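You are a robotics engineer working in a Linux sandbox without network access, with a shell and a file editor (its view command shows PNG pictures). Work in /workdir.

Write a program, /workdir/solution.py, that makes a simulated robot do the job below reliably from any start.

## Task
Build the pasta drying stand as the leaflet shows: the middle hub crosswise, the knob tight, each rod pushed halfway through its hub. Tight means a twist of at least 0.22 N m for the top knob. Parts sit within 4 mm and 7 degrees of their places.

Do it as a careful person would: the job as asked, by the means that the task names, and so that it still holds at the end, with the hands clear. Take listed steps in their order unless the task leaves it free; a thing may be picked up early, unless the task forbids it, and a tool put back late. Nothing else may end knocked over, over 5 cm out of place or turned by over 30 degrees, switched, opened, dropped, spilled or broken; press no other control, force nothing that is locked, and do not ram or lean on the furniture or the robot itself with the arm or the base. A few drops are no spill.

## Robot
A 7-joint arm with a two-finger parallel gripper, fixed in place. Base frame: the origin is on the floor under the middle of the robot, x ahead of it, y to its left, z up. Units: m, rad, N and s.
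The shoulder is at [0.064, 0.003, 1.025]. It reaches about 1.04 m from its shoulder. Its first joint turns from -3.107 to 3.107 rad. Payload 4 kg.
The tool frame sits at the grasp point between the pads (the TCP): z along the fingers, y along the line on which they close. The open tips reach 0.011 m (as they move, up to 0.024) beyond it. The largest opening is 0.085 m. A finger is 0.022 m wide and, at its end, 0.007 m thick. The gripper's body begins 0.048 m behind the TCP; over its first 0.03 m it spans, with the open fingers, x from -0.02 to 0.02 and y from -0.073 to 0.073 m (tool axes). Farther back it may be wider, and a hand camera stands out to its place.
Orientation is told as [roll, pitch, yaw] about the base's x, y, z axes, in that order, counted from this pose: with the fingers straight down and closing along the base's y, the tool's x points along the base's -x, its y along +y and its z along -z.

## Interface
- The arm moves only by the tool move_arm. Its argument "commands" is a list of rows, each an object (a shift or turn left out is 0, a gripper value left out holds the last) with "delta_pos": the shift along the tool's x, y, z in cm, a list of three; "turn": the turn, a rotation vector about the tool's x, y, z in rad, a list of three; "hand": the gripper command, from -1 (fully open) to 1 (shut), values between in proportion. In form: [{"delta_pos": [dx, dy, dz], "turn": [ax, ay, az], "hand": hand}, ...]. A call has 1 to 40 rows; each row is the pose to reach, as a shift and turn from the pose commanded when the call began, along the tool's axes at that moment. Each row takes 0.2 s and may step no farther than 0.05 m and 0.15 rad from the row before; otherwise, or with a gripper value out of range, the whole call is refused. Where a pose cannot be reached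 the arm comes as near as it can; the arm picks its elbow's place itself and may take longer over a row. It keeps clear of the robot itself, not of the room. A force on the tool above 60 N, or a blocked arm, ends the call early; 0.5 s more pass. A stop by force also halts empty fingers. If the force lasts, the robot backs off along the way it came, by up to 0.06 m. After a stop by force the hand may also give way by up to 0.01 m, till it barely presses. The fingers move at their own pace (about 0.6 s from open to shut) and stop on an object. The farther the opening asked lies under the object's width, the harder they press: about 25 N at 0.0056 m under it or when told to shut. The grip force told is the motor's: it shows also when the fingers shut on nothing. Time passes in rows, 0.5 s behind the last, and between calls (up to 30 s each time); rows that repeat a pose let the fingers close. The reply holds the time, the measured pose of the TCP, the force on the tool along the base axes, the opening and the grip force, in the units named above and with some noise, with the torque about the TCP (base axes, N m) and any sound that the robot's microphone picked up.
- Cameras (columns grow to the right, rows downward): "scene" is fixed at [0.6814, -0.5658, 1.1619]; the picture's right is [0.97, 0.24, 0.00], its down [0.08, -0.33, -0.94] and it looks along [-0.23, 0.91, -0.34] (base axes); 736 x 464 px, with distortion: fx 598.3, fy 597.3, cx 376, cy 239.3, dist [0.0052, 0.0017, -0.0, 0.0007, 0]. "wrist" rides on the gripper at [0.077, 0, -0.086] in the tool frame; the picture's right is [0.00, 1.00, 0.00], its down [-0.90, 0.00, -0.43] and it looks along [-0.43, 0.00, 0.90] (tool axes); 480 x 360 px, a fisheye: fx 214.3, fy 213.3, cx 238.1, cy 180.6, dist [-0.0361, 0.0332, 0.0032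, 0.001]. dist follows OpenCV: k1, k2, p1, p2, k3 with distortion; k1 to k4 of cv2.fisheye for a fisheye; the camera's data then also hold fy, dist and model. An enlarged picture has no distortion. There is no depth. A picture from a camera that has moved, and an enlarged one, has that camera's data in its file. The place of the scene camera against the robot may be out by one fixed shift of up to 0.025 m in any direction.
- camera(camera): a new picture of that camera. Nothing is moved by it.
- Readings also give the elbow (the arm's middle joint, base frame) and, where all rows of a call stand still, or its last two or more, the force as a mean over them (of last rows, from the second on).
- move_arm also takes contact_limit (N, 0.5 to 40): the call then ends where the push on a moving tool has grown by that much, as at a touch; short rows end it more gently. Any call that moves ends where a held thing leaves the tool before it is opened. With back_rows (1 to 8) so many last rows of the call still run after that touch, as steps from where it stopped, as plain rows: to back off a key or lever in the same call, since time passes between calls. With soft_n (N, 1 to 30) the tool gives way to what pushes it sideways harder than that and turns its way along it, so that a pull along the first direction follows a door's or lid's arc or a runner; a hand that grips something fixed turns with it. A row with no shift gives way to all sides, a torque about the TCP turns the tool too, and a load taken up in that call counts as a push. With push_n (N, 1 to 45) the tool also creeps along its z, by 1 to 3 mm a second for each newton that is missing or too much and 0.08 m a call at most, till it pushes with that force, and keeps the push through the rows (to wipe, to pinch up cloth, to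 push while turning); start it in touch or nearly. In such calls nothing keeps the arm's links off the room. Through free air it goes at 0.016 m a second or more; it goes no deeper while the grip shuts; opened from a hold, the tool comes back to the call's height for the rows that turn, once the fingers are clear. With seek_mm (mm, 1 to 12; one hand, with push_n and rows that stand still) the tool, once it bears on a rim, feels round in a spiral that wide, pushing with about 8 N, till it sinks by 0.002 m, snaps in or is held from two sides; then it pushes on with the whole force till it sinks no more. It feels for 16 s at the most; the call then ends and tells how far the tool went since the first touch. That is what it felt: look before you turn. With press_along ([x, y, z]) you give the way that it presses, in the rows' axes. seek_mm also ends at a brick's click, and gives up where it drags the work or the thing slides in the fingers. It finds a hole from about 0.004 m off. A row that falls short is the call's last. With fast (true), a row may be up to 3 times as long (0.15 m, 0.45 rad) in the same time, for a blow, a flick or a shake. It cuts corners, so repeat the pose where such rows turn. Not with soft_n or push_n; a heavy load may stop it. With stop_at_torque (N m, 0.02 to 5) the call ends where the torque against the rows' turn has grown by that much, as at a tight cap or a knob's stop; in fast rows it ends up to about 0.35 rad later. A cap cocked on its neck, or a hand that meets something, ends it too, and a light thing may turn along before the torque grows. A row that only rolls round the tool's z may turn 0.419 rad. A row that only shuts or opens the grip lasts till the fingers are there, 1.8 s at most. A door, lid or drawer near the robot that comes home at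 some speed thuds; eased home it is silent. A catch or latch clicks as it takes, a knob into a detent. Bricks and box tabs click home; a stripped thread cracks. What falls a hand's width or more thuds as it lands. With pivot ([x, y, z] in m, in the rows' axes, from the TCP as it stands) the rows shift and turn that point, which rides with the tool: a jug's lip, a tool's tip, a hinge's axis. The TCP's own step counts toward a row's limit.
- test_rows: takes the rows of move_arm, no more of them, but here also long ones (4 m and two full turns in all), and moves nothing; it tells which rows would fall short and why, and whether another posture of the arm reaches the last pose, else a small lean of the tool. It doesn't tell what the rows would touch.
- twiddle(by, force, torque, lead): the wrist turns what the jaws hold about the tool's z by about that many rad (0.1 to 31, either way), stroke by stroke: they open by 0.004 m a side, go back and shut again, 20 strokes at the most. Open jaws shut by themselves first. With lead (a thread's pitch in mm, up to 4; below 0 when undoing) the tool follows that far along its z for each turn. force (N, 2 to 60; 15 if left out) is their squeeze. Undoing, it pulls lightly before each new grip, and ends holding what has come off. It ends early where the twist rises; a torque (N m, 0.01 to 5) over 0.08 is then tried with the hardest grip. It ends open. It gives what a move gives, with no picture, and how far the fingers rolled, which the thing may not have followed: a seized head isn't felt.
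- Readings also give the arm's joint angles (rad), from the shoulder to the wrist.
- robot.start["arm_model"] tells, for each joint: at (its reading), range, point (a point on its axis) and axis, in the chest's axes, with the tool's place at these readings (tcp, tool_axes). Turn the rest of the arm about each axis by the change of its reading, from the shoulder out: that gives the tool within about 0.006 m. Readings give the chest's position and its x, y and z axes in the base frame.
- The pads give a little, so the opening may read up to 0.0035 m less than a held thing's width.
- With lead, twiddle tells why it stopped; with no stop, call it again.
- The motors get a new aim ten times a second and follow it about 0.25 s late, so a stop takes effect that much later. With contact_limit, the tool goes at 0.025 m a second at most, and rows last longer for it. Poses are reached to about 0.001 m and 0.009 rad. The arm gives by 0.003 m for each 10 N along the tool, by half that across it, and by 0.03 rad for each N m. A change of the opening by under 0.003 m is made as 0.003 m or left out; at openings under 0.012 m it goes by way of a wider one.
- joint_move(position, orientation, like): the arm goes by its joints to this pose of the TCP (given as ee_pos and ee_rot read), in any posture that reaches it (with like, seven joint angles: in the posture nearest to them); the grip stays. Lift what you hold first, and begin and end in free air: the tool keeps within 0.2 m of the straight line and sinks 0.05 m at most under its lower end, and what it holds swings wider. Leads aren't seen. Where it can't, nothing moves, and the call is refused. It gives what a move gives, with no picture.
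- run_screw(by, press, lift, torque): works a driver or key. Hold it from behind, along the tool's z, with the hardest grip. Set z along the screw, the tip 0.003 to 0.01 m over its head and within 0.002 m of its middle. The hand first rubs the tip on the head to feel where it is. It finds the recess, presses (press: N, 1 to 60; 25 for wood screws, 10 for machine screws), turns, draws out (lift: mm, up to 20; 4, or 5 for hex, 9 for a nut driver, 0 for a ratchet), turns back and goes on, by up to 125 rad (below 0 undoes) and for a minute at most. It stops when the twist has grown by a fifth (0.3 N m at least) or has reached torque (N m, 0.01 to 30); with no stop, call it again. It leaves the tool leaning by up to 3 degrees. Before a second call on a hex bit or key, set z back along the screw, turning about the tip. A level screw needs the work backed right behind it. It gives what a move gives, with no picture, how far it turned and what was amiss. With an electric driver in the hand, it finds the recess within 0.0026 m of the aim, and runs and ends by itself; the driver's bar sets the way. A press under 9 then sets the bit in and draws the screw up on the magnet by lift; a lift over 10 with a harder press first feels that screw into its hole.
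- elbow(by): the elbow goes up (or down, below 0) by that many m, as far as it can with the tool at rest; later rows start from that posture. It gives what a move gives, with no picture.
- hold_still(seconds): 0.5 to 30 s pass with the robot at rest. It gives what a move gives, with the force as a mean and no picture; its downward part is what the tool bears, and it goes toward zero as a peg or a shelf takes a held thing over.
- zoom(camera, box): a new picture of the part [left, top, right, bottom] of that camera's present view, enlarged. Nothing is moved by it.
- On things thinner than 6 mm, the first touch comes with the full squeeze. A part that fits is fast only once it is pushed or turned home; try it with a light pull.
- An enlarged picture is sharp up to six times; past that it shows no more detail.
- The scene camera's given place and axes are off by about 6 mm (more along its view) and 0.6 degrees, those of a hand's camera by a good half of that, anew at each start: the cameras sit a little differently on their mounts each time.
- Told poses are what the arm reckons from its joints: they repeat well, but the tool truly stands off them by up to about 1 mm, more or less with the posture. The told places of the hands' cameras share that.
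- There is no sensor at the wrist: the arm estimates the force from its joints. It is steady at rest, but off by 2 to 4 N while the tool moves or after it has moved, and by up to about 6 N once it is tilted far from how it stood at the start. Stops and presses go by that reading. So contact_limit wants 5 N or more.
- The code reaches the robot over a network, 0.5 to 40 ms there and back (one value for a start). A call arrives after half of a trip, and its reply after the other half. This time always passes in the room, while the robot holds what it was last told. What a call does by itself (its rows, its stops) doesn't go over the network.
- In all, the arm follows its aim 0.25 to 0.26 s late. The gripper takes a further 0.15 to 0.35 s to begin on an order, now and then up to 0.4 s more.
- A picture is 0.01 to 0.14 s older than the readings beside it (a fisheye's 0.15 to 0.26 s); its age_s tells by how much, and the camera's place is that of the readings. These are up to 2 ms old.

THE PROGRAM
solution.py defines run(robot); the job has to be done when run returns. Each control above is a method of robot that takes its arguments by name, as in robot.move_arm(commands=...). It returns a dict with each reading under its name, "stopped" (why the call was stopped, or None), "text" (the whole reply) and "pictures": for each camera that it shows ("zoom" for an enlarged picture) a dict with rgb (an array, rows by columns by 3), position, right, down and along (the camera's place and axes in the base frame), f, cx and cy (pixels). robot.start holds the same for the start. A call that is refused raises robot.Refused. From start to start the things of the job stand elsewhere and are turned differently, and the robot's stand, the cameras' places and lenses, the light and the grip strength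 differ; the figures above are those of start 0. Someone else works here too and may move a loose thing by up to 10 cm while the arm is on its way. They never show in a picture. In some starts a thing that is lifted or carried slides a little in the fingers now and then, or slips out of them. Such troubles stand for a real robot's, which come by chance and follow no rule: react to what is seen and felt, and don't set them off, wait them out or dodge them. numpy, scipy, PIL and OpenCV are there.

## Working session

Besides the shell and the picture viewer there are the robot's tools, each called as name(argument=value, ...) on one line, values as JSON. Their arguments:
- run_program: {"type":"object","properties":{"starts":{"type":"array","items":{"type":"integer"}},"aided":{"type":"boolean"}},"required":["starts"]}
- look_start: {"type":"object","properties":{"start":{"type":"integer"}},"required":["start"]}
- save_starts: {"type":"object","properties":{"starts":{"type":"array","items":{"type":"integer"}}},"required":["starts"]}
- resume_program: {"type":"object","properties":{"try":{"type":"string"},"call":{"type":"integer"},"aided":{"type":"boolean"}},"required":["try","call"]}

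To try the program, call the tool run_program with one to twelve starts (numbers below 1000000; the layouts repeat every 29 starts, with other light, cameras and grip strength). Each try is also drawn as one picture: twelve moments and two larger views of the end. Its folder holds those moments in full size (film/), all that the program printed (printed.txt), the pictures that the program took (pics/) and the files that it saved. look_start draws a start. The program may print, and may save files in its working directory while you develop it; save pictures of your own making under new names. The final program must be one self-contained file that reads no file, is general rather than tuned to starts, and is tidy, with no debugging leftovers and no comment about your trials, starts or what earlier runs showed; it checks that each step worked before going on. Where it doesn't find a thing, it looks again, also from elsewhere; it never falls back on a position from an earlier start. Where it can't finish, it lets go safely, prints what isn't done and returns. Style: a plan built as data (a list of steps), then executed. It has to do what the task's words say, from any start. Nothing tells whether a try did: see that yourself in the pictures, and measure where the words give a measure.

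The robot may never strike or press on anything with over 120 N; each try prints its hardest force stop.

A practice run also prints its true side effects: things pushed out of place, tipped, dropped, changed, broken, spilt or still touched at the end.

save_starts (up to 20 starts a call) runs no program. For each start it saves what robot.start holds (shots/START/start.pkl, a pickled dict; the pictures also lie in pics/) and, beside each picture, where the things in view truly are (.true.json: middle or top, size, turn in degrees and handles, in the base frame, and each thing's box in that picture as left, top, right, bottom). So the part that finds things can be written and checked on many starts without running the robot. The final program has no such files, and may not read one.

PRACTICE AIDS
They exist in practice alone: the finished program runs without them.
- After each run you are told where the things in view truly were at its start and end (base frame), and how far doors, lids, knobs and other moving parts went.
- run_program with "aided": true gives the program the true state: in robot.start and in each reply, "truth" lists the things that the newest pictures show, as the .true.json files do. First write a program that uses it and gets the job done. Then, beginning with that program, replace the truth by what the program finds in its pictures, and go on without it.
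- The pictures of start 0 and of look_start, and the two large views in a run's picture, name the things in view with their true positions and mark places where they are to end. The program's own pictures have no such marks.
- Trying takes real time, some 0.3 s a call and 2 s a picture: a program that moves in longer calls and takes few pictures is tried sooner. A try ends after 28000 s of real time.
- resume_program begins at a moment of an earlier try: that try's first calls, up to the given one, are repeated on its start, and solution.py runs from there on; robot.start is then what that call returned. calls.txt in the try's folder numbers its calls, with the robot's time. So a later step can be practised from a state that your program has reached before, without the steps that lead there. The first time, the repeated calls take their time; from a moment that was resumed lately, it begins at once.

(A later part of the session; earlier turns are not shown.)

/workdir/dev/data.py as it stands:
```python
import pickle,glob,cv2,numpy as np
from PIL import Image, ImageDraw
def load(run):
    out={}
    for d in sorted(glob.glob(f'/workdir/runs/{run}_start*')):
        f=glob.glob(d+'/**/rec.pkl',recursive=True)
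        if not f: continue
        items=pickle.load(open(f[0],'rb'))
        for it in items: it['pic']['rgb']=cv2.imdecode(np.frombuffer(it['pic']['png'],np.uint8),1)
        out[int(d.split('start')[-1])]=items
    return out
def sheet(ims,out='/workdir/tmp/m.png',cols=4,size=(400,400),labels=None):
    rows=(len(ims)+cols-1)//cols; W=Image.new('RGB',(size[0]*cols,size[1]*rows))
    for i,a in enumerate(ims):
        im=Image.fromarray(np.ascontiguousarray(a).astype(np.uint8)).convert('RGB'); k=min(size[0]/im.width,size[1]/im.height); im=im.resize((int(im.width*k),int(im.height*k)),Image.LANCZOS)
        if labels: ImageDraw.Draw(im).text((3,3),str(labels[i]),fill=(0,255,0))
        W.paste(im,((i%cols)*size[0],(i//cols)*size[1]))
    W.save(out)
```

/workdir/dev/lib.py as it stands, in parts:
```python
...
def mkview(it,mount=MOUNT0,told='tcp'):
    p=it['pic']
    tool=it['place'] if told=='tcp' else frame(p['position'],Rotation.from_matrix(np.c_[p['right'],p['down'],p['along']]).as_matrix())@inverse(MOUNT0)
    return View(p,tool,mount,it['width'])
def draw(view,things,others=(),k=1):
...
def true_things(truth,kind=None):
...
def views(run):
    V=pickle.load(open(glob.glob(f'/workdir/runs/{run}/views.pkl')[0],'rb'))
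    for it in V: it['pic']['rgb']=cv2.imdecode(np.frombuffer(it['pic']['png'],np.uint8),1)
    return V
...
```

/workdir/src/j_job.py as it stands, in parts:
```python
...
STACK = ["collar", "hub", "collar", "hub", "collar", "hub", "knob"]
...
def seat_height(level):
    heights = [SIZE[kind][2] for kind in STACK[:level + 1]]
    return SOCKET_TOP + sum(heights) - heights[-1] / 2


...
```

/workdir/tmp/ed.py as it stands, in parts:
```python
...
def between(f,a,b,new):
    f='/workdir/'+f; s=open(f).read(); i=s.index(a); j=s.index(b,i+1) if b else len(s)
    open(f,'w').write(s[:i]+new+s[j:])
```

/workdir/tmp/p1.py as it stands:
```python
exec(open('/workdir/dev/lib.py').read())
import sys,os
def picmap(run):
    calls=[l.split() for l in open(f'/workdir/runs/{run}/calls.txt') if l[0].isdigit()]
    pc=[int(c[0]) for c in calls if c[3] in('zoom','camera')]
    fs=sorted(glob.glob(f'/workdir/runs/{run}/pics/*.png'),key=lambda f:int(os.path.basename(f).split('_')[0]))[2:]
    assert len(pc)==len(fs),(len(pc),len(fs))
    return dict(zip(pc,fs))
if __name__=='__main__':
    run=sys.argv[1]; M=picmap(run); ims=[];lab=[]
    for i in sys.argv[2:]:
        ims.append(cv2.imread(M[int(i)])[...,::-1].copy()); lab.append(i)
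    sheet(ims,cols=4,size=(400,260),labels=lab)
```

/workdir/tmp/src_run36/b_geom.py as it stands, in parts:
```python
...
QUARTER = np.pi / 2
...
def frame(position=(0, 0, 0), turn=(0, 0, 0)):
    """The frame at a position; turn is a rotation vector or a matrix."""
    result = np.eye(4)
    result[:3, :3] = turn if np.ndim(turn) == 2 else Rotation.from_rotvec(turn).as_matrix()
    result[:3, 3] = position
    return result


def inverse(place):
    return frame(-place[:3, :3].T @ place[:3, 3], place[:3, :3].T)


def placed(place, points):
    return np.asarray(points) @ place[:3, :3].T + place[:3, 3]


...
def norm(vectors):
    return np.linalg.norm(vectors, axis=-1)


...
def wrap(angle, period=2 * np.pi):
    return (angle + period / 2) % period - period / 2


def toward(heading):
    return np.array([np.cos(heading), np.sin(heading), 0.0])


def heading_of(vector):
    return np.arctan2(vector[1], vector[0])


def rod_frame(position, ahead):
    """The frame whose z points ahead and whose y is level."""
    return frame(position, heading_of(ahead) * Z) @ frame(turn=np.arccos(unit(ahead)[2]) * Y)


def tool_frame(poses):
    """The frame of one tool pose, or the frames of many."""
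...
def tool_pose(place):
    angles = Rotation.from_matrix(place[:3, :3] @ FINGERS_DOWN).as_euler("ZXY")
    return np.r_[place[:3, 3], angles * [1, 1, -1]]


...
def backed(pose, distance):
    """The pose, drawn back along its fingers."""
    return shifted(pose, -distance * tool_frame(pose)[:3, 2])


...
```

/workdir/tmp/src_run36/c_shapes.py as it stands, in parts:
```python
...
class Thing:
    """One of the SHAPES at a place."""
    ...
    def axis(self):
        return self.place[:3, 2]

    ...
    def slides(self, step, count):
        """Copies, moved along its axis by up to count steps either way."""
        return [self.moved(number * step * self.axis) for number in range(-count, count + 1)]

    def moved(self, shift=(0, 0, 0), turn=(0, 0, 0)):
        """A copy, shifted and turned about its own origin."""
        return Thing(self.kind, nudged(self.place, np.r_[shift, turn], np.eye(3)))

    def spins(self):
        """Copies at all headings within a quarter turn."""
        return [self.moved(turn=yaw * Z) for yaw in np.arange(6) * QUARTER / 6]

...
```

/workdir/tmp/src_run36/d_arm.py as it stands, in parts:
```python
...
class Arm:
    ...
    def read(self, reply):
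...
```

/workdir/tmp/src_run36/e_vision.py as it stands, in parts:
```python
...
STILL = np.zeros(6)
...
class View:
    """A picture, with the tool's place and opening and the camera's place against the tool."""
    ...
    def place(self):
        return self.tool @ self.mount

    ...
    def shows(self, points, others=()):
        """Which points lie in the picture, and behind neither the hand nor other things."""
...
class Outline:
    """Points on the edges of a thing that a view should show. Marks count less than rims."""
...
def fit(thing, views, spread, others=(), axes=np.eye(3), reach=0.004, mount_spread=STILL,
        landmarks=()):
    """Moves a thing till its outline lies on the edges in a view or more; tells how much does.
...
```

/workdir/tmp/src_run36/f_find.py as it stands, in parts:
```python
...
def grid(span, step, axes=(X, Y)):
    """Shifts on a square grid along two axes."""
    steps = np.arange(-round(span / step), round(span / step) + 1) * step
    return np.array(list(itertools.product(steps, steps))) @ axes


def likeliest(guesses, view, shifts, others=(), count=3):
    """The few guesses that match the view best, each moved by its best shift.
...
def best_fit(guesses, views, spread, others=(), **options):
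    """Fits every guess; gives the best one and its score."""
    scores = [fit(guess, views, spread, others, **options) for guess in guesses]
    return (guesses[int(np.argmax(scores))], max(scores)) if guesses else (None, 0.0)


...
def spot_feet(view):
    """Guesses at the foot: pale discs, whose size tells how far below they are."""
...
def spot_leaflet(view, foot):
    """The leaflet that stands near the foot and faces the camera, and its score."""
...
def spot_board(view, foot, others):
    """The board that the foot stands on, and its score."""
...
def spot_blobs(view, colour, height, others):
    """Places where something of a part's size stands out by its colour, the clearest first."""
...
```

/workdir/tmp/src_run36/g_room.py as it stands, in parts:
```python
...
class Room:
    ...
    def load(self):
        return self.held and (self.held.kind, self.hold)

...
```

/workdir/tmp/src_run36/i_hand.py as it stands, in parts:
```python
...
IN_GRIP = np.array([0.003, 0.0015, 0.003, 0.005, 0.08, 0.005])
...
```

View /workdir/tmp/m.png

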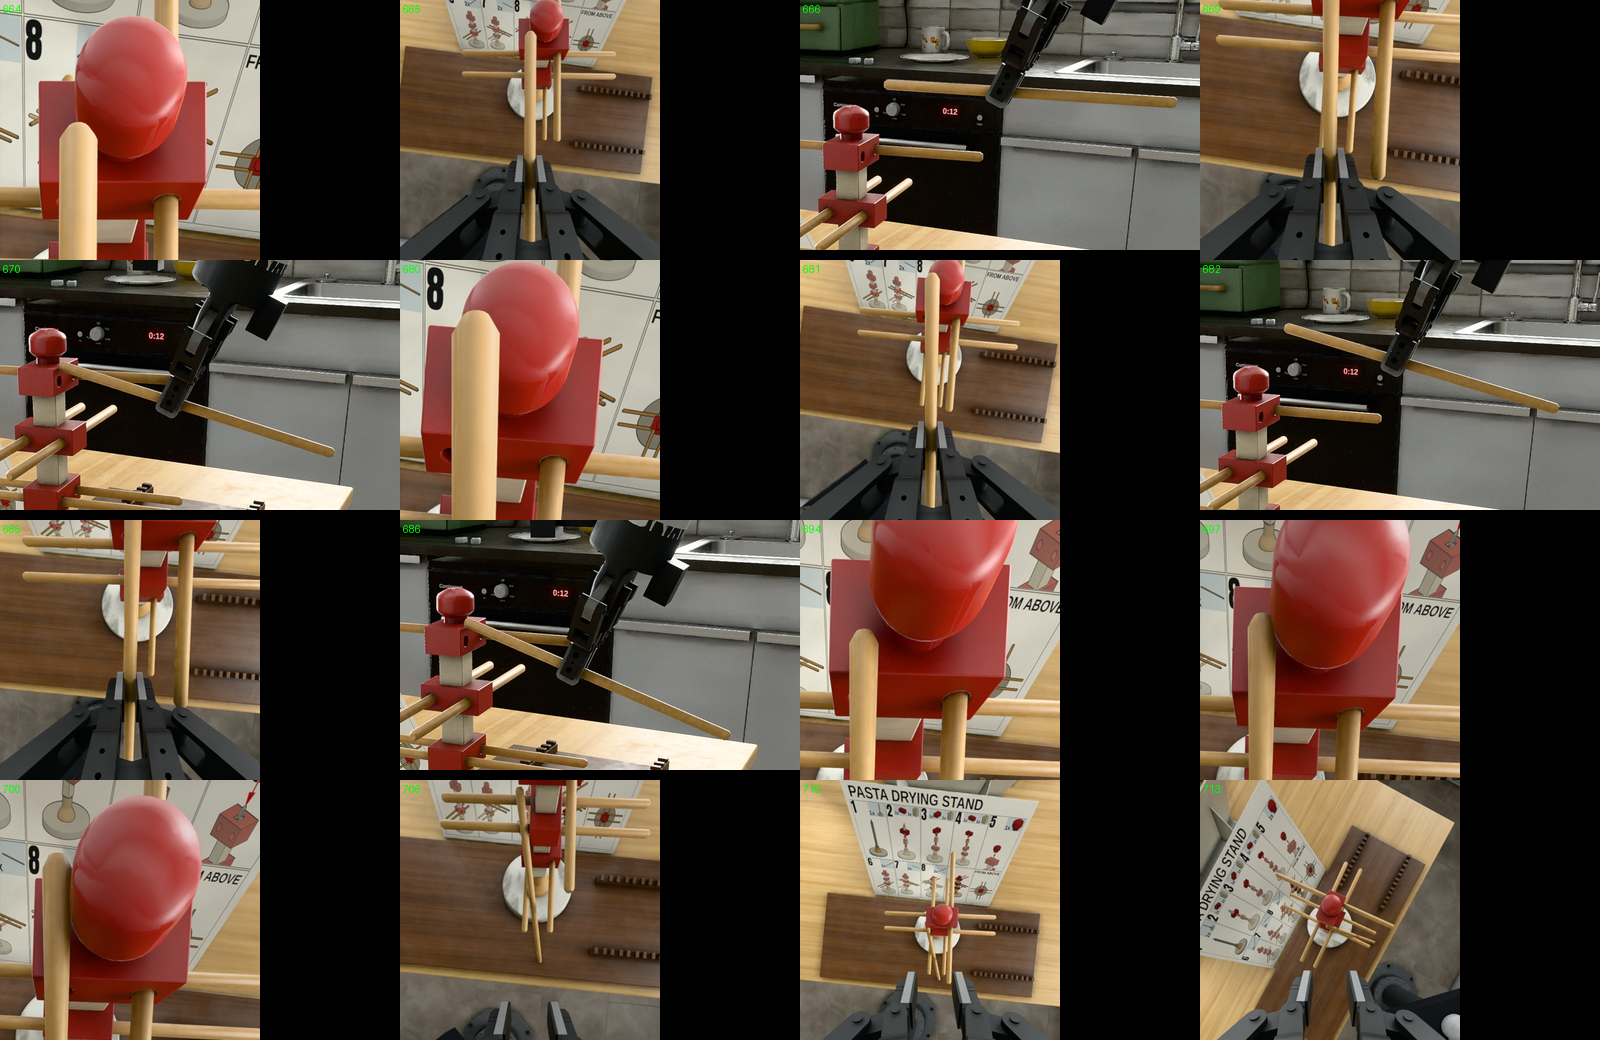

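```bash
cd /workdir && cat > tmp/p2.py <<'EOF'
import json
src=open('/workdir/tmp/p1.py').read().split("if __name__")[0]; exec(src)
run=sys.argv[1]; P=np.array(list(map(float,sys.argv[2:5]))); M=picmap(run); ims=[];lab=[]; nw=nz=0; hits=[]
for c,f in M.items():
    j=json.load(open(f[:-3]+'json'))
    R=np.c_[j['right'],j['down'],j['along']]; l=(P-j['position'])@R
    if 'zoom' in f:
        im=None
        u=l[:2]/l[2]*j['f']+[j['cx'],j['cy']]
        if l[2]>0 and (u>100).all() and (u<400).all():
            hits.append(c)
            if nz<8: nz+=1; ims.append(cv2.imread(f)[...,::-1].copy()); lab.append(str(c))
    elif nw<4 and l[2]/norm(l)>0.7: nw+=1; ims.append(cv2.imread(f)[...,::-1].copy()); lab.append('w'+str(c))
print(hits)
sheet(ims,cols=4,size=(400,300),labels=lab)
EOF
python3 tmp/p2.py 038_start1030 0.21 0.619 0.77
```

```text
[49, 178, 182, 193, 194, 215, 235, 257, 326, 389, 481, 624, 1248, 1880, 2353, 2517]
```

View /workdir/tmp/m.png

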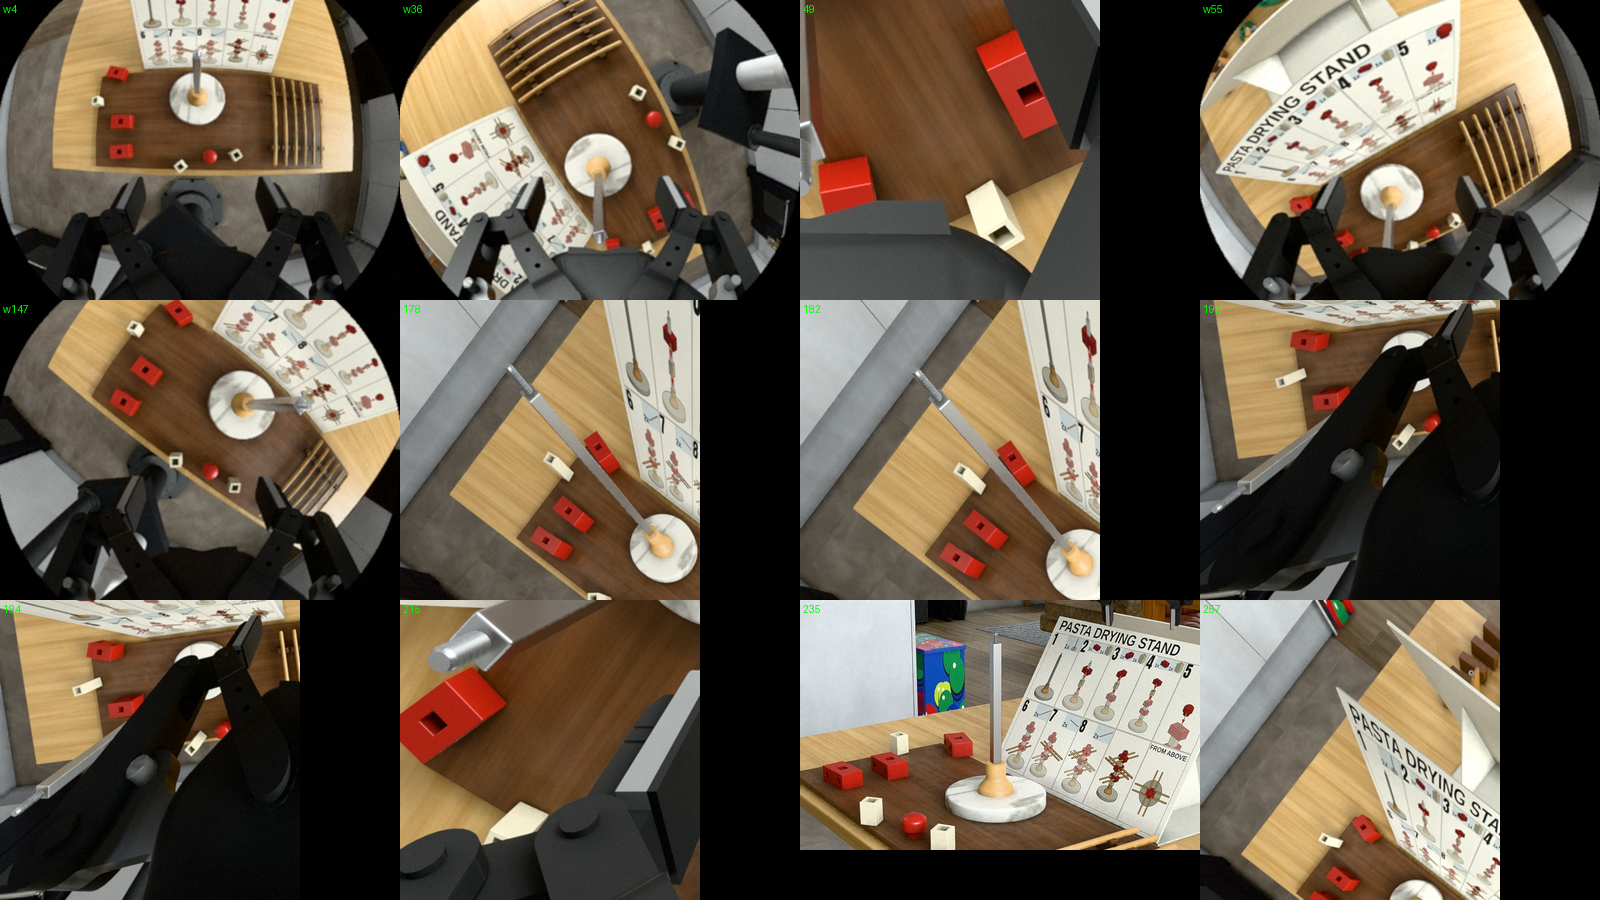

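```bash
cd /workdir && cat > tmp/p3.py <<'EOF'
import json
src=open('/workdir/tmp/p1.py').read().split("if __name__")[0]; exec(src)
def picview(f,width=0.085):
    j=json.load(open(f[:-3]+'json')); j['rgb']=cv2.imread(f)[...,::-1].copy()
    return mkview(dict(pic=j,width=width),told='cam')
if __name__=='__main__':
  M=picmap('038_start1030'); print(list(M)[:14])
  v=picview(M[4])
  foot=Thing('foot',frame([0.438,0.39,0.752],np.radians(125)*Z))
  print(fit(foot,v,[.01,.01,0,0,0,0],reach=0.01),foot.position)
  lf,s=spot_leaflet(v,foot); print(s,lf.position,np.degrees(heading_of(lf.place[:3,0])))
  b,s=spot_board(v,foot,[foot,lf]); print(s,b.position,np.degrees(heading_of(b.place[:3,0])))
  t=Thing('board',frame([0.439,0.309,0.752],-np.pi/4*Z)); print(fit(t,v,[0.03,0.03,0,0,0,.1],[foot,lf]),t.position)
  sheet([draw(v,[b,lf,foot],[foot,lf],2),draw(v,[t],[foot,lf],2)],cols=2,size=(800,600))
EOF
python3 tmp/p3.py; head -60 runs/038_start1030/calls.txt | awk '{printf "%s:%s ", $1,substr($4,1,2)}'
```

```text
[4, 5, 9, 12, 17, 24, 31, 36, 37, 38, 39, 40, 41, 42]
0.777583006934654 [0.44 0.39 0.75]
0.7851009699370723 [0.54 0.44 0.75] -44.94328113858018
0.7792021660330348 [0.43 0.32 0.75] 134.79951953151604
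0.7117671086301613 [0.45 0.31 0.75]
1:mo 2:jo 3:ho 4:ca 5:zo 6:mo 7:mo 8:ho 9:zo 10:mo 11:ho 12:zo 13:mo 14:mo 15:mo 16:ho 17:zo 18:el 19:jo 20:mo 21:mo 22:mo 23:ho 24:zo 25:el 26:jo 27:mo 28:mo 29:mo 30:ho 31:zo 32:el 33:jo 34:mo 35:ho 36:ca 37:zo 38:zo 39:zo 40:zo 41:zo 42:zo 43:zo 44:zo 45:zo 46:zo 47:zo 48:zo 49:zo 50:zo 51:zo 52:mo 53:mo 54:ho 55:ca 56:zo 57:zo 58:zo 59:zo 60:zo 
```

View /workdir/tmp/m.png

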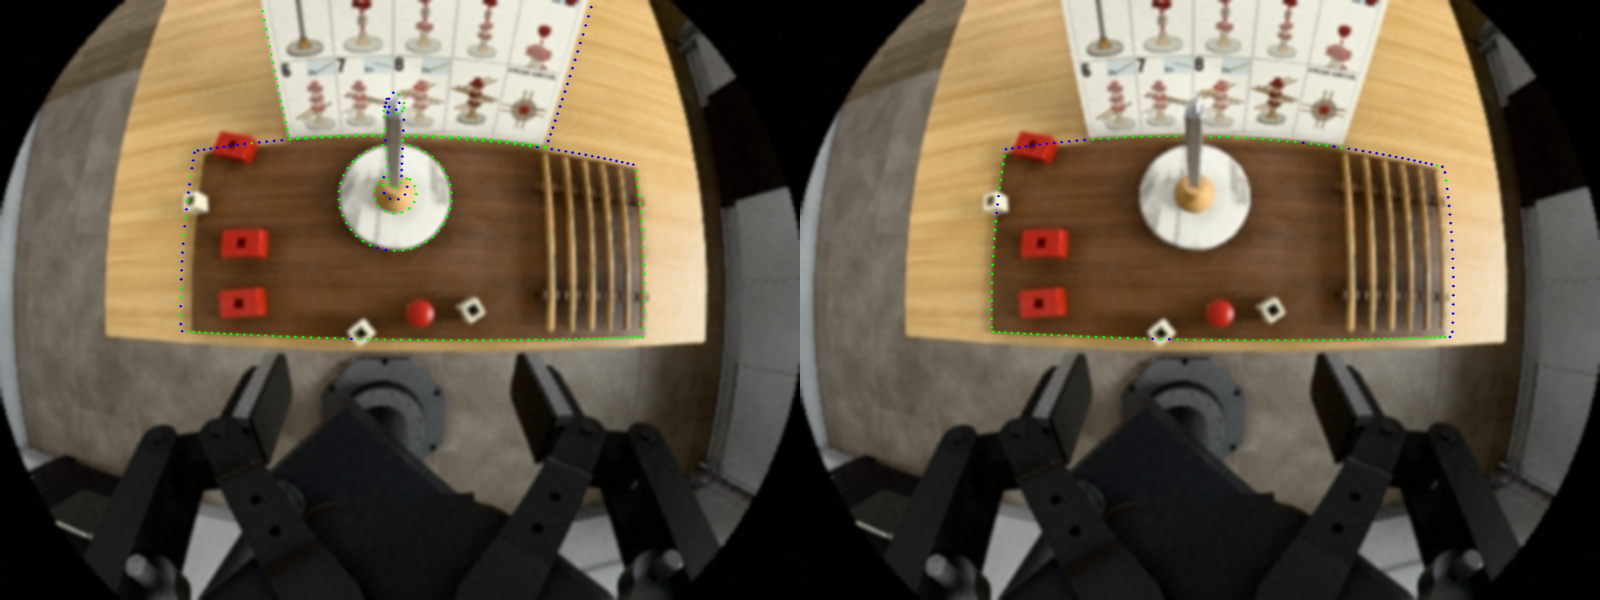

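```bash
cd /workdir && cat > tmp/p4.py <<'EOF'
exec(open('/workdir/tmp/p3.py').read().split("if __name__=='__main__':\n  M")[0])
M=picmap('038_start1030'); B=inverse(frame([0.439,0.309,0.752],-np.pi/4*Z))
n=0
for c,f in M.items():
    if 'wrist' in f and n<22:
        n+=1; j=json.load(open(f[:-3]+'json')); print(c,placed(B,j['position']),end=' | ')
# redo the calibration as the program does
v=picview(M[4]); foot=best_fit(spot_feet(v),v,[0.01,0.01,0.02,0,0,0],reach=0.01)[0]
foot=best_fit(foot.spins(),picview(M[5]),[0.01,0.01,0.02,0,0,0.1],reach=0.01)[0]
V=[picview(M[i]) for i in (9,12,17,24,31)]
adj=partial(fit,foot,V,[0.01,0.01,0.01,0,0,0.1],mount_spread=[0.004]*3+[0.007]*3)
adj(reach=0.015); foot.place=best_fit(foot.spins(),V[0],[.002,.002,.002,0,0,.1])[0].place; adj(reach=.008); print('\n',adj(reach=.002),foot.position*1000)
pickle.dump((V[0].mount,foot.place),open('/workdir/tmp/cal1030.pkl','wb'))
v.mount=V[0].mount
lf,s=spot_leaflet(v,foot); print(s,lf.position,np.degrees(heading_of(lf.place[:3,0])))
b,s=spot_board(v,foot,[foot,lf]); print(s,placed(B,b.position),np.degrees(heading_of(b.place[:3,0])))
EOF
python3 tmp/p4.py
```

```text
4 [-0.05 -0.09  0.51] | 36 [ 0.06 -0.01  0.41] | 55 [0.07 0.24 0.41] | 73 [0.04 0.09 0.32] | 99 [-0.11 -0.03  0.32] | 123 [ 0.01 -0.02  0.32] | 147 [-0.13 -0.01  0.41] | 161 [-0.13  0.24  0.41] | 176 [ 0.27 -0.01  0.41] | 192 [0.27 0.24 0.41] | 208 [ 0.07 -0.01  0.41] | 222 [0.07 0.24 0.41] | 238 [0.07 0.24 0.41] | 274 [ 0.07 -0.01  0.41] | 306 [ 0.01 -0.02  0.32] | 360 [-0.11 -0.03  0.32] | 403 [0.04 0.09 0.32] | 438 [-0.14 -0.01  0.41] | 457 [-0.13  0.24  0.41] | 480 [0.27 0.24 0.41] | 519 [0.07 0.24 0.41] | 534 [ 0.06 -0.01  0.41] | 
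 0.8877912065686961 [438.53 391.26 752.83]
0.9971337081241661 [0.54 0.45 0.75] -45.07422780970319
0.7690753250498041 [0.07 0.24 0.  ] 44.641684214141186
```

```bash
cd /workdir && cat > tmp/b1.py <<'EOF'
# collect the board views of all runs
exec(open('/workdir/tmp/p3.py').read().split("if __name__=='__main__':\n  M")[0])
out=[]; seen=set()
for f in sorted(glob.glob('/workdir/runs/*/views.pkl'),reverse=True):
    run=f.split('/')[-2]; n=int(run.split('start')[1])
    if n in seen or int(run[:3])<22: continue
    try: V=pickle.load(open(f,'rb'))
    except Exception: continue
    it=next((it for it in V if any(x['kind']=='board' for x in it['fits'])),None)
    if not it: continue
    fb=[x for x in it['fits'] if x['kind']=='board'][-1]; seen.add(n)
    it['pic']['rgb']=cv2.imdecode(np.frombuffer(it['pic']['png'],np.uint8),1)
    out.append(dict(run=run,n=n,pic=it['pic'],tool=it['place'],mount=fb['mount'],width=it['width'],others=fb['others']))
print(len(out))
for d in sorted(glob.glob('/workdir/runs/03[78]_*')):
    run=d.split('/')[-1]; n=int(run.split('start')[1]); M=picmap(run); K=list(M)
    v=picview(M[K[0]]); foot=best_fit(spot_feet(v),v,[0.01,0.01,0.02,0,0,0],reach=0.01)[0]
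    foot=best_fit(foot.spins(),picview(M[K[1]]),[0.01,0.01,0.02,0,0,0.1],reach=0.01)[0]
    ks=list(itertools.takewhile(lambda k:'zoom' in M[k],K[2:]))
    V=[picview(M[i]) for i in ks]
    adj=partial(fit,foot,V,[0.01,0.01,0.01,0,0,0.1],mount_spread=[0.004]*3+[0.007]*3)
    adj(reach=0.015); foot.place=best_fit(foot.spins(),V[0],[.002,.002,.002,0,0,.1])[0].place; adj(reach=.008); s=adj(reach=.002)
    v.mount=V[0].mount; lf,s2=spot_leaflet(v,foot)
    j=json.load(open(M[K[0]][:-3]+'json')); j['rgb']=cv2.imread(M[K[0]])[...,::-1].copy()
    out.append(dict(run=run,n=n,pic=j,tool=v.tool,mount=v.mount,width=0.085,others=[('foot',foot.place),('leaflet',lf.place)]))
    print(n,'%.2f %.2f'%(s,s2),end=' | ',flush=True)
pickle.dump(out,open('/workdir/tmp/boards.pkl','wb'))
EOF
time python3 tmp/b1.py
```

```text
53
1015 0.92 0.98 | 1016 0.90 0.99 | 1017 0.91 0.98 | 1018 0.91 0.99 | 1020 0.90 1.00 | 1021 0.92 0.98 | 1022 0.91 0.98 | 1023 0.91 0.99 | 1024 0.90 0.96 | 1025 0.89 0.99 | 1026 0.90 0.98 | 1027 0.89 0.97 | 1028 0.89 0.99 | 1029 0.90 0.98 | 1030 0.89 1.00 | 1031 0.89 0.97 | 1032 0.91 0.99 | 1033 0.92 0.95 | 1034 0.92 0.98 | 1035 0.93 0.98 | 1036 0.88 0.99 | 1037 0.90 0.98 | 1038 0.90 0.96 | 1039 0.90 0.93 | 
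real	1m53.044s
user	1m48.221s
sys	0m1.577s
```

```bash
cd /workdir && cat > tmp/b2.py <<'EOF'
import json
exec(open('/workdir/dev/lib.py').read())
D=pickle.load(open('/workdir/tmp/boards.pkl','rb'))
def truth(n):
    T=json.load(open(f'/workdir/shots/{n%29}/pics/000_scene.true.json'))['things']
    b=[t for t in T if t['name']=='pasta board']
    if b: return np.r_[b[0]['centre'][:2],0.752]
    c=np.mean([x.position for x in true_things(T,'rod')],0)-0.27*toward(-np.pi/4); return np.r_[c[:2],0.752]
def setup(d):
    v=View(d['pic'],d['tool'],d['mount'],d['width']); o=[Thing(k,p) for k,p in d['others']]; return v,o[0],o
if __name__=='__main__':
  for d in D:
    v,foot,others=setup(d); t=truth(d['n'])
    guesses = [Thing("board", frame(foot.position + along * toward(heading), heading * Z)) for heading in np.arange(0, np.pi, 0.05) for along in (-0.2, 0, 0.2)]
    G=likeliest(guesses, v, grid(0.12, 0.012), others); r=[]
    for g in G:
        s=fit(g,v,[0.03,0.03,0,0,0,0.1],others,reach=0.02); o=Outline(g,v,others)
        r.append('%s%.2f/%d'%('+' if norm((g.position-t)[:2])<0.04 and abs(wrap(heading_of(g.place[:3,0])+np.pi/4,np.pi))<0.05 else 'X',s,len(o.points)))
    if any(x[0]=='X' for x in r) or d['n']>1036: print(d['n'],*r,end=' | ',flush=True)
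EOF
time python3 tmp/b2.py
```

```text
303 +0.89/155 X0.70/149 X0.76/57 | 294 +0.90/157 X0.73/55 X0.73/55 | 274 +0.90/152 X0.72/145 X0.79/55 | 265 +0.87/154 X0.80/52 +0.87/154 | 245 +0.89/155 X0.75/56 X0.68/148 | 236 +0.92/153 X0.71/56 X0.71/56 | 216 +0.86/153 X0.73/57 X0.73/57 | 207 +0.92/154 X0.73/55 X0.73/55 | 230 +0.84/155 +0.84/155 X0.66/148 | 227 +0.82/160 X0.77/55 +0.82/160 | 223 +0.76/158 +0.76/158 X0.63/63 | 213 +0.90/158 +0.90/158 X0.56/64 | 212 +0.74/151 +0.74/151 X0.65/68 | 211 +0.84/149 +0.84/149 X0.60/71 | 210 +0.86/157 X0.67/64 X0.68/64 | 85 +0.71/151 +0.71/151 X0.57/147 | 61 +0.74/157 +0.88/158 X0.61/64 | 24 +0.76/157 +0.76/157 X0.66/59 | 14 +0.74/158 +0.74/158 X0.68/64 | 68 +0.82/158 +0.82/158 X0.59/62 | 65 +0.90/158 X0.69/60 X0.69/60 | 59 +0.74/163 +0.87/163 X0.62/70 | 71 +0.90/153 X0.70/146 X0.74/57 | 62 +0.90/154 +0.90/154 X0.72/54 | 41 +0.92/152 +0.92/152 X0.76/147 | 26 +0.81/157 +0.82/157 X0.71/148 | 21 +0.75/156 X0.68/150 +0.86/158 | 100 +0.89/152 X0.75/56 X0.70/144 | 23 +0.95/154 +0.95/154 X0.77/150 | 17 +0.87/157 +0.87/157 X0.67/58 | 15 +0.75/163 X0.76/58 X0.75/58 | 143 +0.88/155 X0.69/146 +0.88/155 | 11 +0.77/151 X0.73/132 X0.65/154 | 1018 +0.80/161 +0.80/161 X0.56/63 | 1020 +0.74/160 +0.83/161 X0.67/153 | 1022 +0.84/158 X0.72/158 X0.69/60 | 1025 +0.92/158 +0.92/158 X0.82/53 | 1026 +0.80/149 X0.76/126 X0.60/151 | 1027 +0.85/153 +0.85/153 X0.71/150 | 1028 +0.91/154 X0.73/58 X0.72/145 | 1029 +0.86/157 +0.86/158 X0.67/64 | 1030 +0.72/160 X0.77/55 +0.71/160 | 1032 +0.89/158 +0.89/158 X0.73/158 | 1033 +0.81/149 +0.89/152 X0.70/57 | 1035 +0.88/156 +0.76/154 X0.56/72 | 1036 +0.74/157 X0.70/155 X0.71/60 | 1037 +0.89/161 +0.77/161 X0.77/56 | 1038 +0.93/152 +0.93/152 X0.76/146 | 1039 +0.77/160 +0.77/160 X0.75/55 | 
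real	2m33.950s
user	2m33.117s
sys	0m0.284s
```

```bash
cd /workdir && python3 - <<'EOF'
exec(open('/workdir/tmp/ed.py').read())
between('src/f_find.py','def spot_board(','def spot_blobs(','''def spot_board(view, foot, others):
    """The board that the foot stands on, if its corners are in view, and its score."""
    guesses = [Thing("board", frame(foot.position + along * toward(heading), heading * Z))
               for heading in np.arange(0, np.pi, 0.05) for along in (-0.2, 0, 0.2)]
    guesses = [guess for guess in likeliest(guesses, view, grid(0.12, 0.012), others, count=9)
               if view.shows(guess.corners, others).mean() > 0.7]
    choose = partial(best_fit, views=view, spread=[0.03, 0.03, 0, 0, 0, 0.1], others=others)
    board, score = choose(guesses, reach=0.02)
    if board:
        return choose([board.moved(0.008 * step * board.place[:3, 0]) for step in range(-15, 16)])
    return board, score


''')
EOF
cat > tmp/b3.py <<'EOF'
exec(open('/workdir/tmp/b2.py').read().split("if __name__")[0])
S=[];E=[]
for d in D:
    v,foot,others=setup(d); t=truth(d['n']); t0=time.time()
    b,s=spot_board(v,foot,others); e=norm((b.position-t)[:2])*1000 if b else 999; a=abs(wrap(heading_of(b.place[:3,0])+np.pi/4,np.pi)) if b else 9
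    S.append(s);E.append(e)
    if e>9 or a>0.02 or s<0.8: print(d['n'],'%.2f e%.0f a%.3f'%(s,e,a),end=' | ',flush=True)
print('\n',np.percentile(S,[0,10,50]),np.percentile(E,[50,90,100]),time.time()-t0)
EOF
time python3 tmp/b3.py
```

```text
231 0.79 e1 a0.001 | 85 0.73 e14 a0.003 | 24 0.76 e1 a0.001 | 41 0.92 e14 a0.001 | 28 0.77 e1 a0.002 | 19 0.84 e13 a0.000 | 124 0.78 e2 a0.002 | 15 0.75 e2 a0.000 | 1017 0.80 e18 a0.005 | 1023 0.79 e14 a0.002 | 1024 0.81 e15 a0.002 | 1030 0.73 e17 a0.006 | 1036 0.79 e14 a0.010 | 1039 0.78 e3 a0.001 | 
 [0.73 0.79 0.87] [ 1.46  8.34 17.65] 2.28531813621521
real	3m5.209s
user	3m5.245s
sys	0m0.136s
```

```bash
cd /workdir && cat > tmp/r1.py <<'EOF'
exec(open('/workdir/tmp/p3.py').read().split("if __name__=='__main__':\n  M")[0])
run='038_start1032'; M=picmap(run)
d=next(d for d in pickle.load(open('/workdir/tmp/boards.pkl','rb')) if d['n']==1032); mount=d['mount']; foot=Thing('foot',d['others'][0][1]); lf=Thing('leaflet',d['others'][1][1])
def wv(c,w=0.01):
    v=picview(M[c],w); v.mount=mount; return v
def J(c):
    j=json.load(open(M[c][:-3]+'json')); j['rgb']=cv2.imread(M[c])[...,::-1].copy(); return j
sc=json.load(open(f'/workdir/runs/{run}/pics/000_scene.json')); P0=frame(sc['position'],Rotation.from_matrix(np.c_[sc['right'],sc['down'],sc['along']]).as_matrix())
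c0=next(c for c in M if 'zoom' in M[c] and norm(np.subtract(json.load(open(M[c][:-3]+'json'))['position'],sc['position']))<1e-3)
tool=frame([0.3,0.3,1.5]); view=View(J(c0),tool,inverse(tool)@P0,0.085)
off=foot.position-[0.559,0.339,0.752]
loose=[Thing(k,frame(np.add(p,off),np.radians(y)*Z)) for k,p,y in [('collar',[0.352,0.276,0.77],-16),('hub',[0.228,0.445,0.766],-40),('collar',[0.459,0.453,0.77],9),('hub',[0.291,0.509,0.766],-46),('collar',[0.441,0.552,0.77],-58),('hub',[0.317,0.605,0.766],-72),('knob',[0.319,0.379,0.769],0)]]
for seen in likeliest([foot], view, grid(0.048, 0.003, view.place[:3, :2].T)):
    view.mount = inverse(view.tool) @ frame(foot.position - seen.position) @ view.place
adj=partial(fit,foot,view,STILL,[foot,lf]+loose,mount_spread=[0.015]*3+[0.01]*3); adj(reach=.006); print('scene',c0,adj(reach=.003,landmarks=loose)); SP=view.place
def case(ch,cw,cs,hub):
    w=wv(cw); side=View(J(cs),w.tool,inverse(w.tool)@SP,0.01); return w,side
hub=Thing('hub',frame(foot.position+seat_height(5)*Z,np.radians(142)*Z)); stack=[Thing(k,frame(foot.position+seat_height(l)*Z,(np.radians(142)+(l==3)*QUARTER)*Z)) for l,k in enumerate(STACK)]
stack[5]=hub
hub,s=best_fit([hub.moved(turn=y*Z) for y in np.arange(-2,3)*0.05],wv(664),[0.003,0.003,0,0,0,0.05],[foot,stack[6]]); print('hub',s,hub.position*1000); stack[5]=hub
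others=[foot,lf]+stack
cases=[]
for cw,cs in((665,666),(669,670),(681,682),(685,686)):
    w,side=case(0,cw,cs,hub); print(cw,tool_pose(w.tool)[:3]*1000,np.degrees(tool_pose(w.tool)[3:]),'hubfit',fit(hub,side,STILL,others,reach=0.003,mount_spread=[0.001]*3+[0]*3))
    cases.append((w,side))
pickle.dump([[(dict(J(c)),v.tool,v.mount) for c,v in zip(cc,vv)] for cc,vv in zip(((665,666),(669,670),(681,682),(685,686)),cases)]+[[(o.kind,o.place) for o in others]],open('/workdir/tmp/c1032.pkl','wb'))
w,side=cases[0]; axes=w.tool[:3,:3]
# the nominal hold
pose=tool_pose(w.tool); g=tool_frame([0,0,0,0,0,0.44]); 
pl=rod_frame(np.zeros(3),X); gp=tool_frame(backed(np.r_[0.02*X,0,0,0.44],0.012)); hold=inverse(gp)@pl
rod=Thing('rod',w.tool@hold); print('nominal',rod.position*1000)
choose=partial(best_fit,spread=IN_GRIP*[1,1,1,1,0.4,1],others=others,axes=axes)
tipped=[rod.moved(depth*axes[:,2],pitch*axes[:,1]) for depth in np.arange(-1,3)*0.006 for pitch in np.arange(-8,9)*0.05]
S=[fit(t,side,IN_GRIP*[1,1,1,1,0.4,1],others,axes) for t in tipped]; ims=[]
for i in np.argsort(S)[::-1][:8]:
    t=tipped[i]; b,s=choose(t.slides(0.005,5),[w,side]); rel=inverse(w.tool)@b.place
    print('%.2f'%S[i],(t.position-rod.position)*1000,'-> joint %.2f'%s,(b.position-rod.position)*1000,'pitch %.1f'%np.degrees(np.arcsin(b.axis[2])))
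    if len(ims)<2: ims.append(draw(side,[b],others,2))
sheet(ims,cols=2,size=(800,500))
EOF
python3 tmp/r1.py
```

```text
scene 80 0.9329157461280746
hub 0.518824598713529 [ 557.89  339.48 1000.  ]
665 [ 439.02  217.36 1084.57] [52.1  -0.17 25.43] hubfit 0.8600217340318774
669 [ 460.49  243.81 1000.98] [53.64  0.11 24.56] hubfit 0.2157055354422058
681 [ 444.55  220.28 1075.76] [53.41 -0.14 24.09] hubfit 0.5065492289948215
685 [453.2  250.34 993.08] [50.32  0.28 23.26] hubfit 0.4612648250850328
nominal [ 429.93  205.63 1073.66]
0.94 [-1.56 -1.99  9.5 ] -> joint 0.88 [-14.36 -17.02   9.32] pitch 1.0
0.93 [-0.37 -0.04 -0.83] -> joint 0.94 [-0.37 -0.05 -0.83] pitch 1.0
0.93 [-0.43 -0.15 -0.82] -> joint 0.94 [-0.37 -0.06 -0.83] pitch 1.0
0.90 [ 0.98  1.09 -1.01] -> joint 0.93 [-0.01  0.41 -0.83] pitch 1.0
0.48 [  3.     3.82 -11.22] -> joint 0.59 [  0.28  -0.05 -11.34] pitch 0.9
0.48 [  3.12   3.97 -11.22] -> joint 0.59 [  0.3   -0.02 -11.34] pitch 0.9
0.43 [-1.89 -2.46  5.93] -> joint 0.61 [0.59 1.47 5.9 ] pitch -2.2
0.39 [-1.43 -1.85  6.21] -> joint 0.59 [4.45 6.29 5.53] pitch -5.4
```

View /workdir/tmp/m.png

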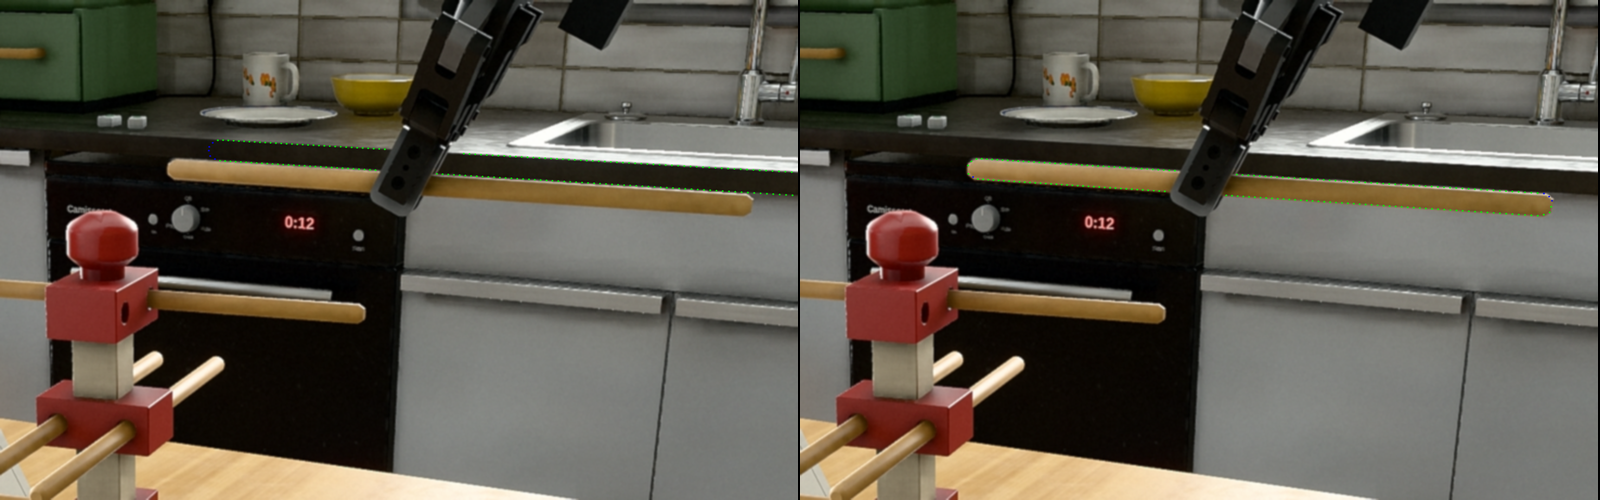

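```bash
cd /workdir && grep -H "slid too far\|did not get\|did not close" runs/03[3-8]*/printed.txt | cut -c6-140; f=$(grep -l "slid too far" runs/035*/log.txt); for x in $f; do echo $x; grep -B16 -m1 "slid too far" $x | cut -c1-170 | grep -v "fit v"; done
```

```text
034_start14/printed.txt:disc: the hand did not get where it should
034_start14/printed.txt:disc: the hand did not get where it should
034_start14/printed.txt:draw the hand clear: the hand did not get where it should
035_start216/printed.txt:screw the knob on, tight: the hand did not get where it should
035_start216/printed.txt:screw the knob on, tight: the hand did not get where it should
035_start216/printed.txt:screw the knob on, tight: the hand did not get where it should
035_start216/printed.txt:screw the knob on, tight: the hand did not get where it should
035_start216/printed.txt:screw the knob on, tight: the hand did not get where it should
035_start216/printed.txt:screw the knob on, tight: the hand did not get where it should
035_start216/printed.txt:screw the knob on, tight: the hand did not get where it should
035_start216/printed.txt:screw the knob on, tight: the hand did not get where it should
035_start216/printed.txt:screw the knob on, tight: the hand did not get where it should
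035_start216/printed.txt:screw the knob on, tight: the hand did not get where it should
035_start230/printed.txt:push the second rod of the lowest hub halfway through: the rod has slid too far in the fingers
035_start230/printed.txt:push the second rod of the middle hub halfway through: the rod has slid too far in the fingers
035_start231/printed.txt:push the second rod of the lowest hub halfway through: the rod has slid too far in the fingers
037_start1015/printed.txt:push the first rod of the top hub halfway through: the rod has slid too far in the fingers
038_start1031/printed.txt:see that the first rod of the middle hub has stayed put: the hand did not get where it should
038_start1034/printed.txt:push the first rod of the top hub halfway through: the rod has slid too far in the fingers
038_start1038/printed.txt:put the middle hub on the post, crosswise: the fingers did not close on the part
038_start1039/printed.txt:put the top hub on the post: the fingers did not close on the part
038_start1039/printed.txt:push the first rod of the top hub halfway through: the rod has slid too far in the fingers
runs/035_start230/log.txt
 720.8 #413    fetch 
 720.8 #413     search 
 722.5 #414     go [495 256 836] [45  0 16]
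 727.1 #417     look_again 
 728.1 #419      best/9 v100 rod 1.00 [494.  255.9 770. ] moved [-0.1  0.6  0. ] [ 0.   0.  -0.1] err [-0.   0.9 -1. ] tilt 90 ends [-1. -1.]
 728.1 #419      best/1 v100 rod 1.00 [494. 256. 770.] moved [0. 0. 0.] [ 0.  0. -0.] err [-0.  1. -1.] tilt 90 ends [-1. -1.]
 728.1 #419      measure_end 
 728.1 #420       best/9 v101 rod 0.96 [493.9 255.7 770. ] moved [-0.1 -0.2 -0. ] [0. 0. 0.] err [-0.1  0.7 -1. ] tilt 90 ends [-1. -1.]
 728.1 #420     go [495 257 834] [45  0 16]
 730.1 #421     close_on rod [506 268 782] [45  0 16] w 0.010 cost 6.73
 735.4 #424    go [170 216 957] [ 40 -20  16]
 741.0 #429    best/5 v102 hub 0.92 [289.8 339.  871. ] moved [0.3 0.5 0. ] [0. 0. 0.] err [ 0.8  0.  -1. ] tilt 0
 741.0 #429    measure_rod_hold 
 741.0 #431     best/68 v104 rod 0.94 [161.5 202.5 941.5] moved [-1.2 -0.6  0.6] [ 19.2 -22.7  10.6] err [ 0.5  0.5 -0.5] tilt 98 ends [ 0.7 -1.7]
 741.0 #431     best/11 v104 rod 0.94 [161.4 202.3 941.5] moved [-0.2 -0.1 -0. ] [ 0.  -0.  -0.1] err [ 0.4  0.3 -0.5] tilt 98 ends [ 0.6 -1.7]
 741.0 #431    TROUBLE the rod has slid too far in the fingers
runs/035_start231/log.txt
 704.3 #408    fetch 
 704.3 #408     search 
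 706.3 #409     go [510 247 836] [45  0 16]
 709.5 #411     look_again 
 710.5 #413      best/9 v96 rod 1.00 [510.3 247.1 770. ] moved [0.8 0.4 0. ] [-0. -0.  0.] err [ 1.3  0.1 -1. ] tilt 90 ends [-1. -1.]
 710.5 #413      best/1 v96 rod 1.00 [510.3 247.1 770. ] moved [0. 0. 0.] [-0. -0.  0.] err [ 1.3  0.1 -1. ] tilt 90 ends [-1. -1.]
 710.5 #413      measure_end 
 710.5 #414       best/9 v97 rod 0.97 [510.2 246.9 770. ] moved [-0.1 -0.2 -0. ] [0. 0. 0.] err [ 1.2 -0.1 -1. ] tilt 90 ends [-1. -1.]
 710.5 #414     go [511 248 836] [45  0 16]
 712.3 #415     close_on rod [522 258 783] [45  0 16] w 0.010 cost 5.72
 717.9 #418    go [301 228 959] [56  0 16]
 722.7 #423    best/5 v98 hub 0.86 [381.3 380.2 871. ] moved [0.2 0.  0. ] [ 0.   0.  -0.2] err [ 1.3  0.2 -1. ] tilt 0
 722.7 #423    measure_rod_hold 
 722.7 #425     best/68 v100 rod 0.90 [292.3 215.5 943.7] moved [-1.2 -1.4  3. ] [ 23.2 -16.1   0.1] err [ 0.3 -0.5 -1.3] tilt 96 ends [-0.9 -0.7]
 722.7 #425     best/11 v100 rod 0.92 [292.5 215.5 943.7] moved [ 0.2  0.  -0. ] [ 0.  0. -0.] err [ 0.5 -0.5 -1.3] tilt 96 ends [-0.9 -0.7]
 722.7 #425    TROUBLE the rod has slid too far in the fingers
```

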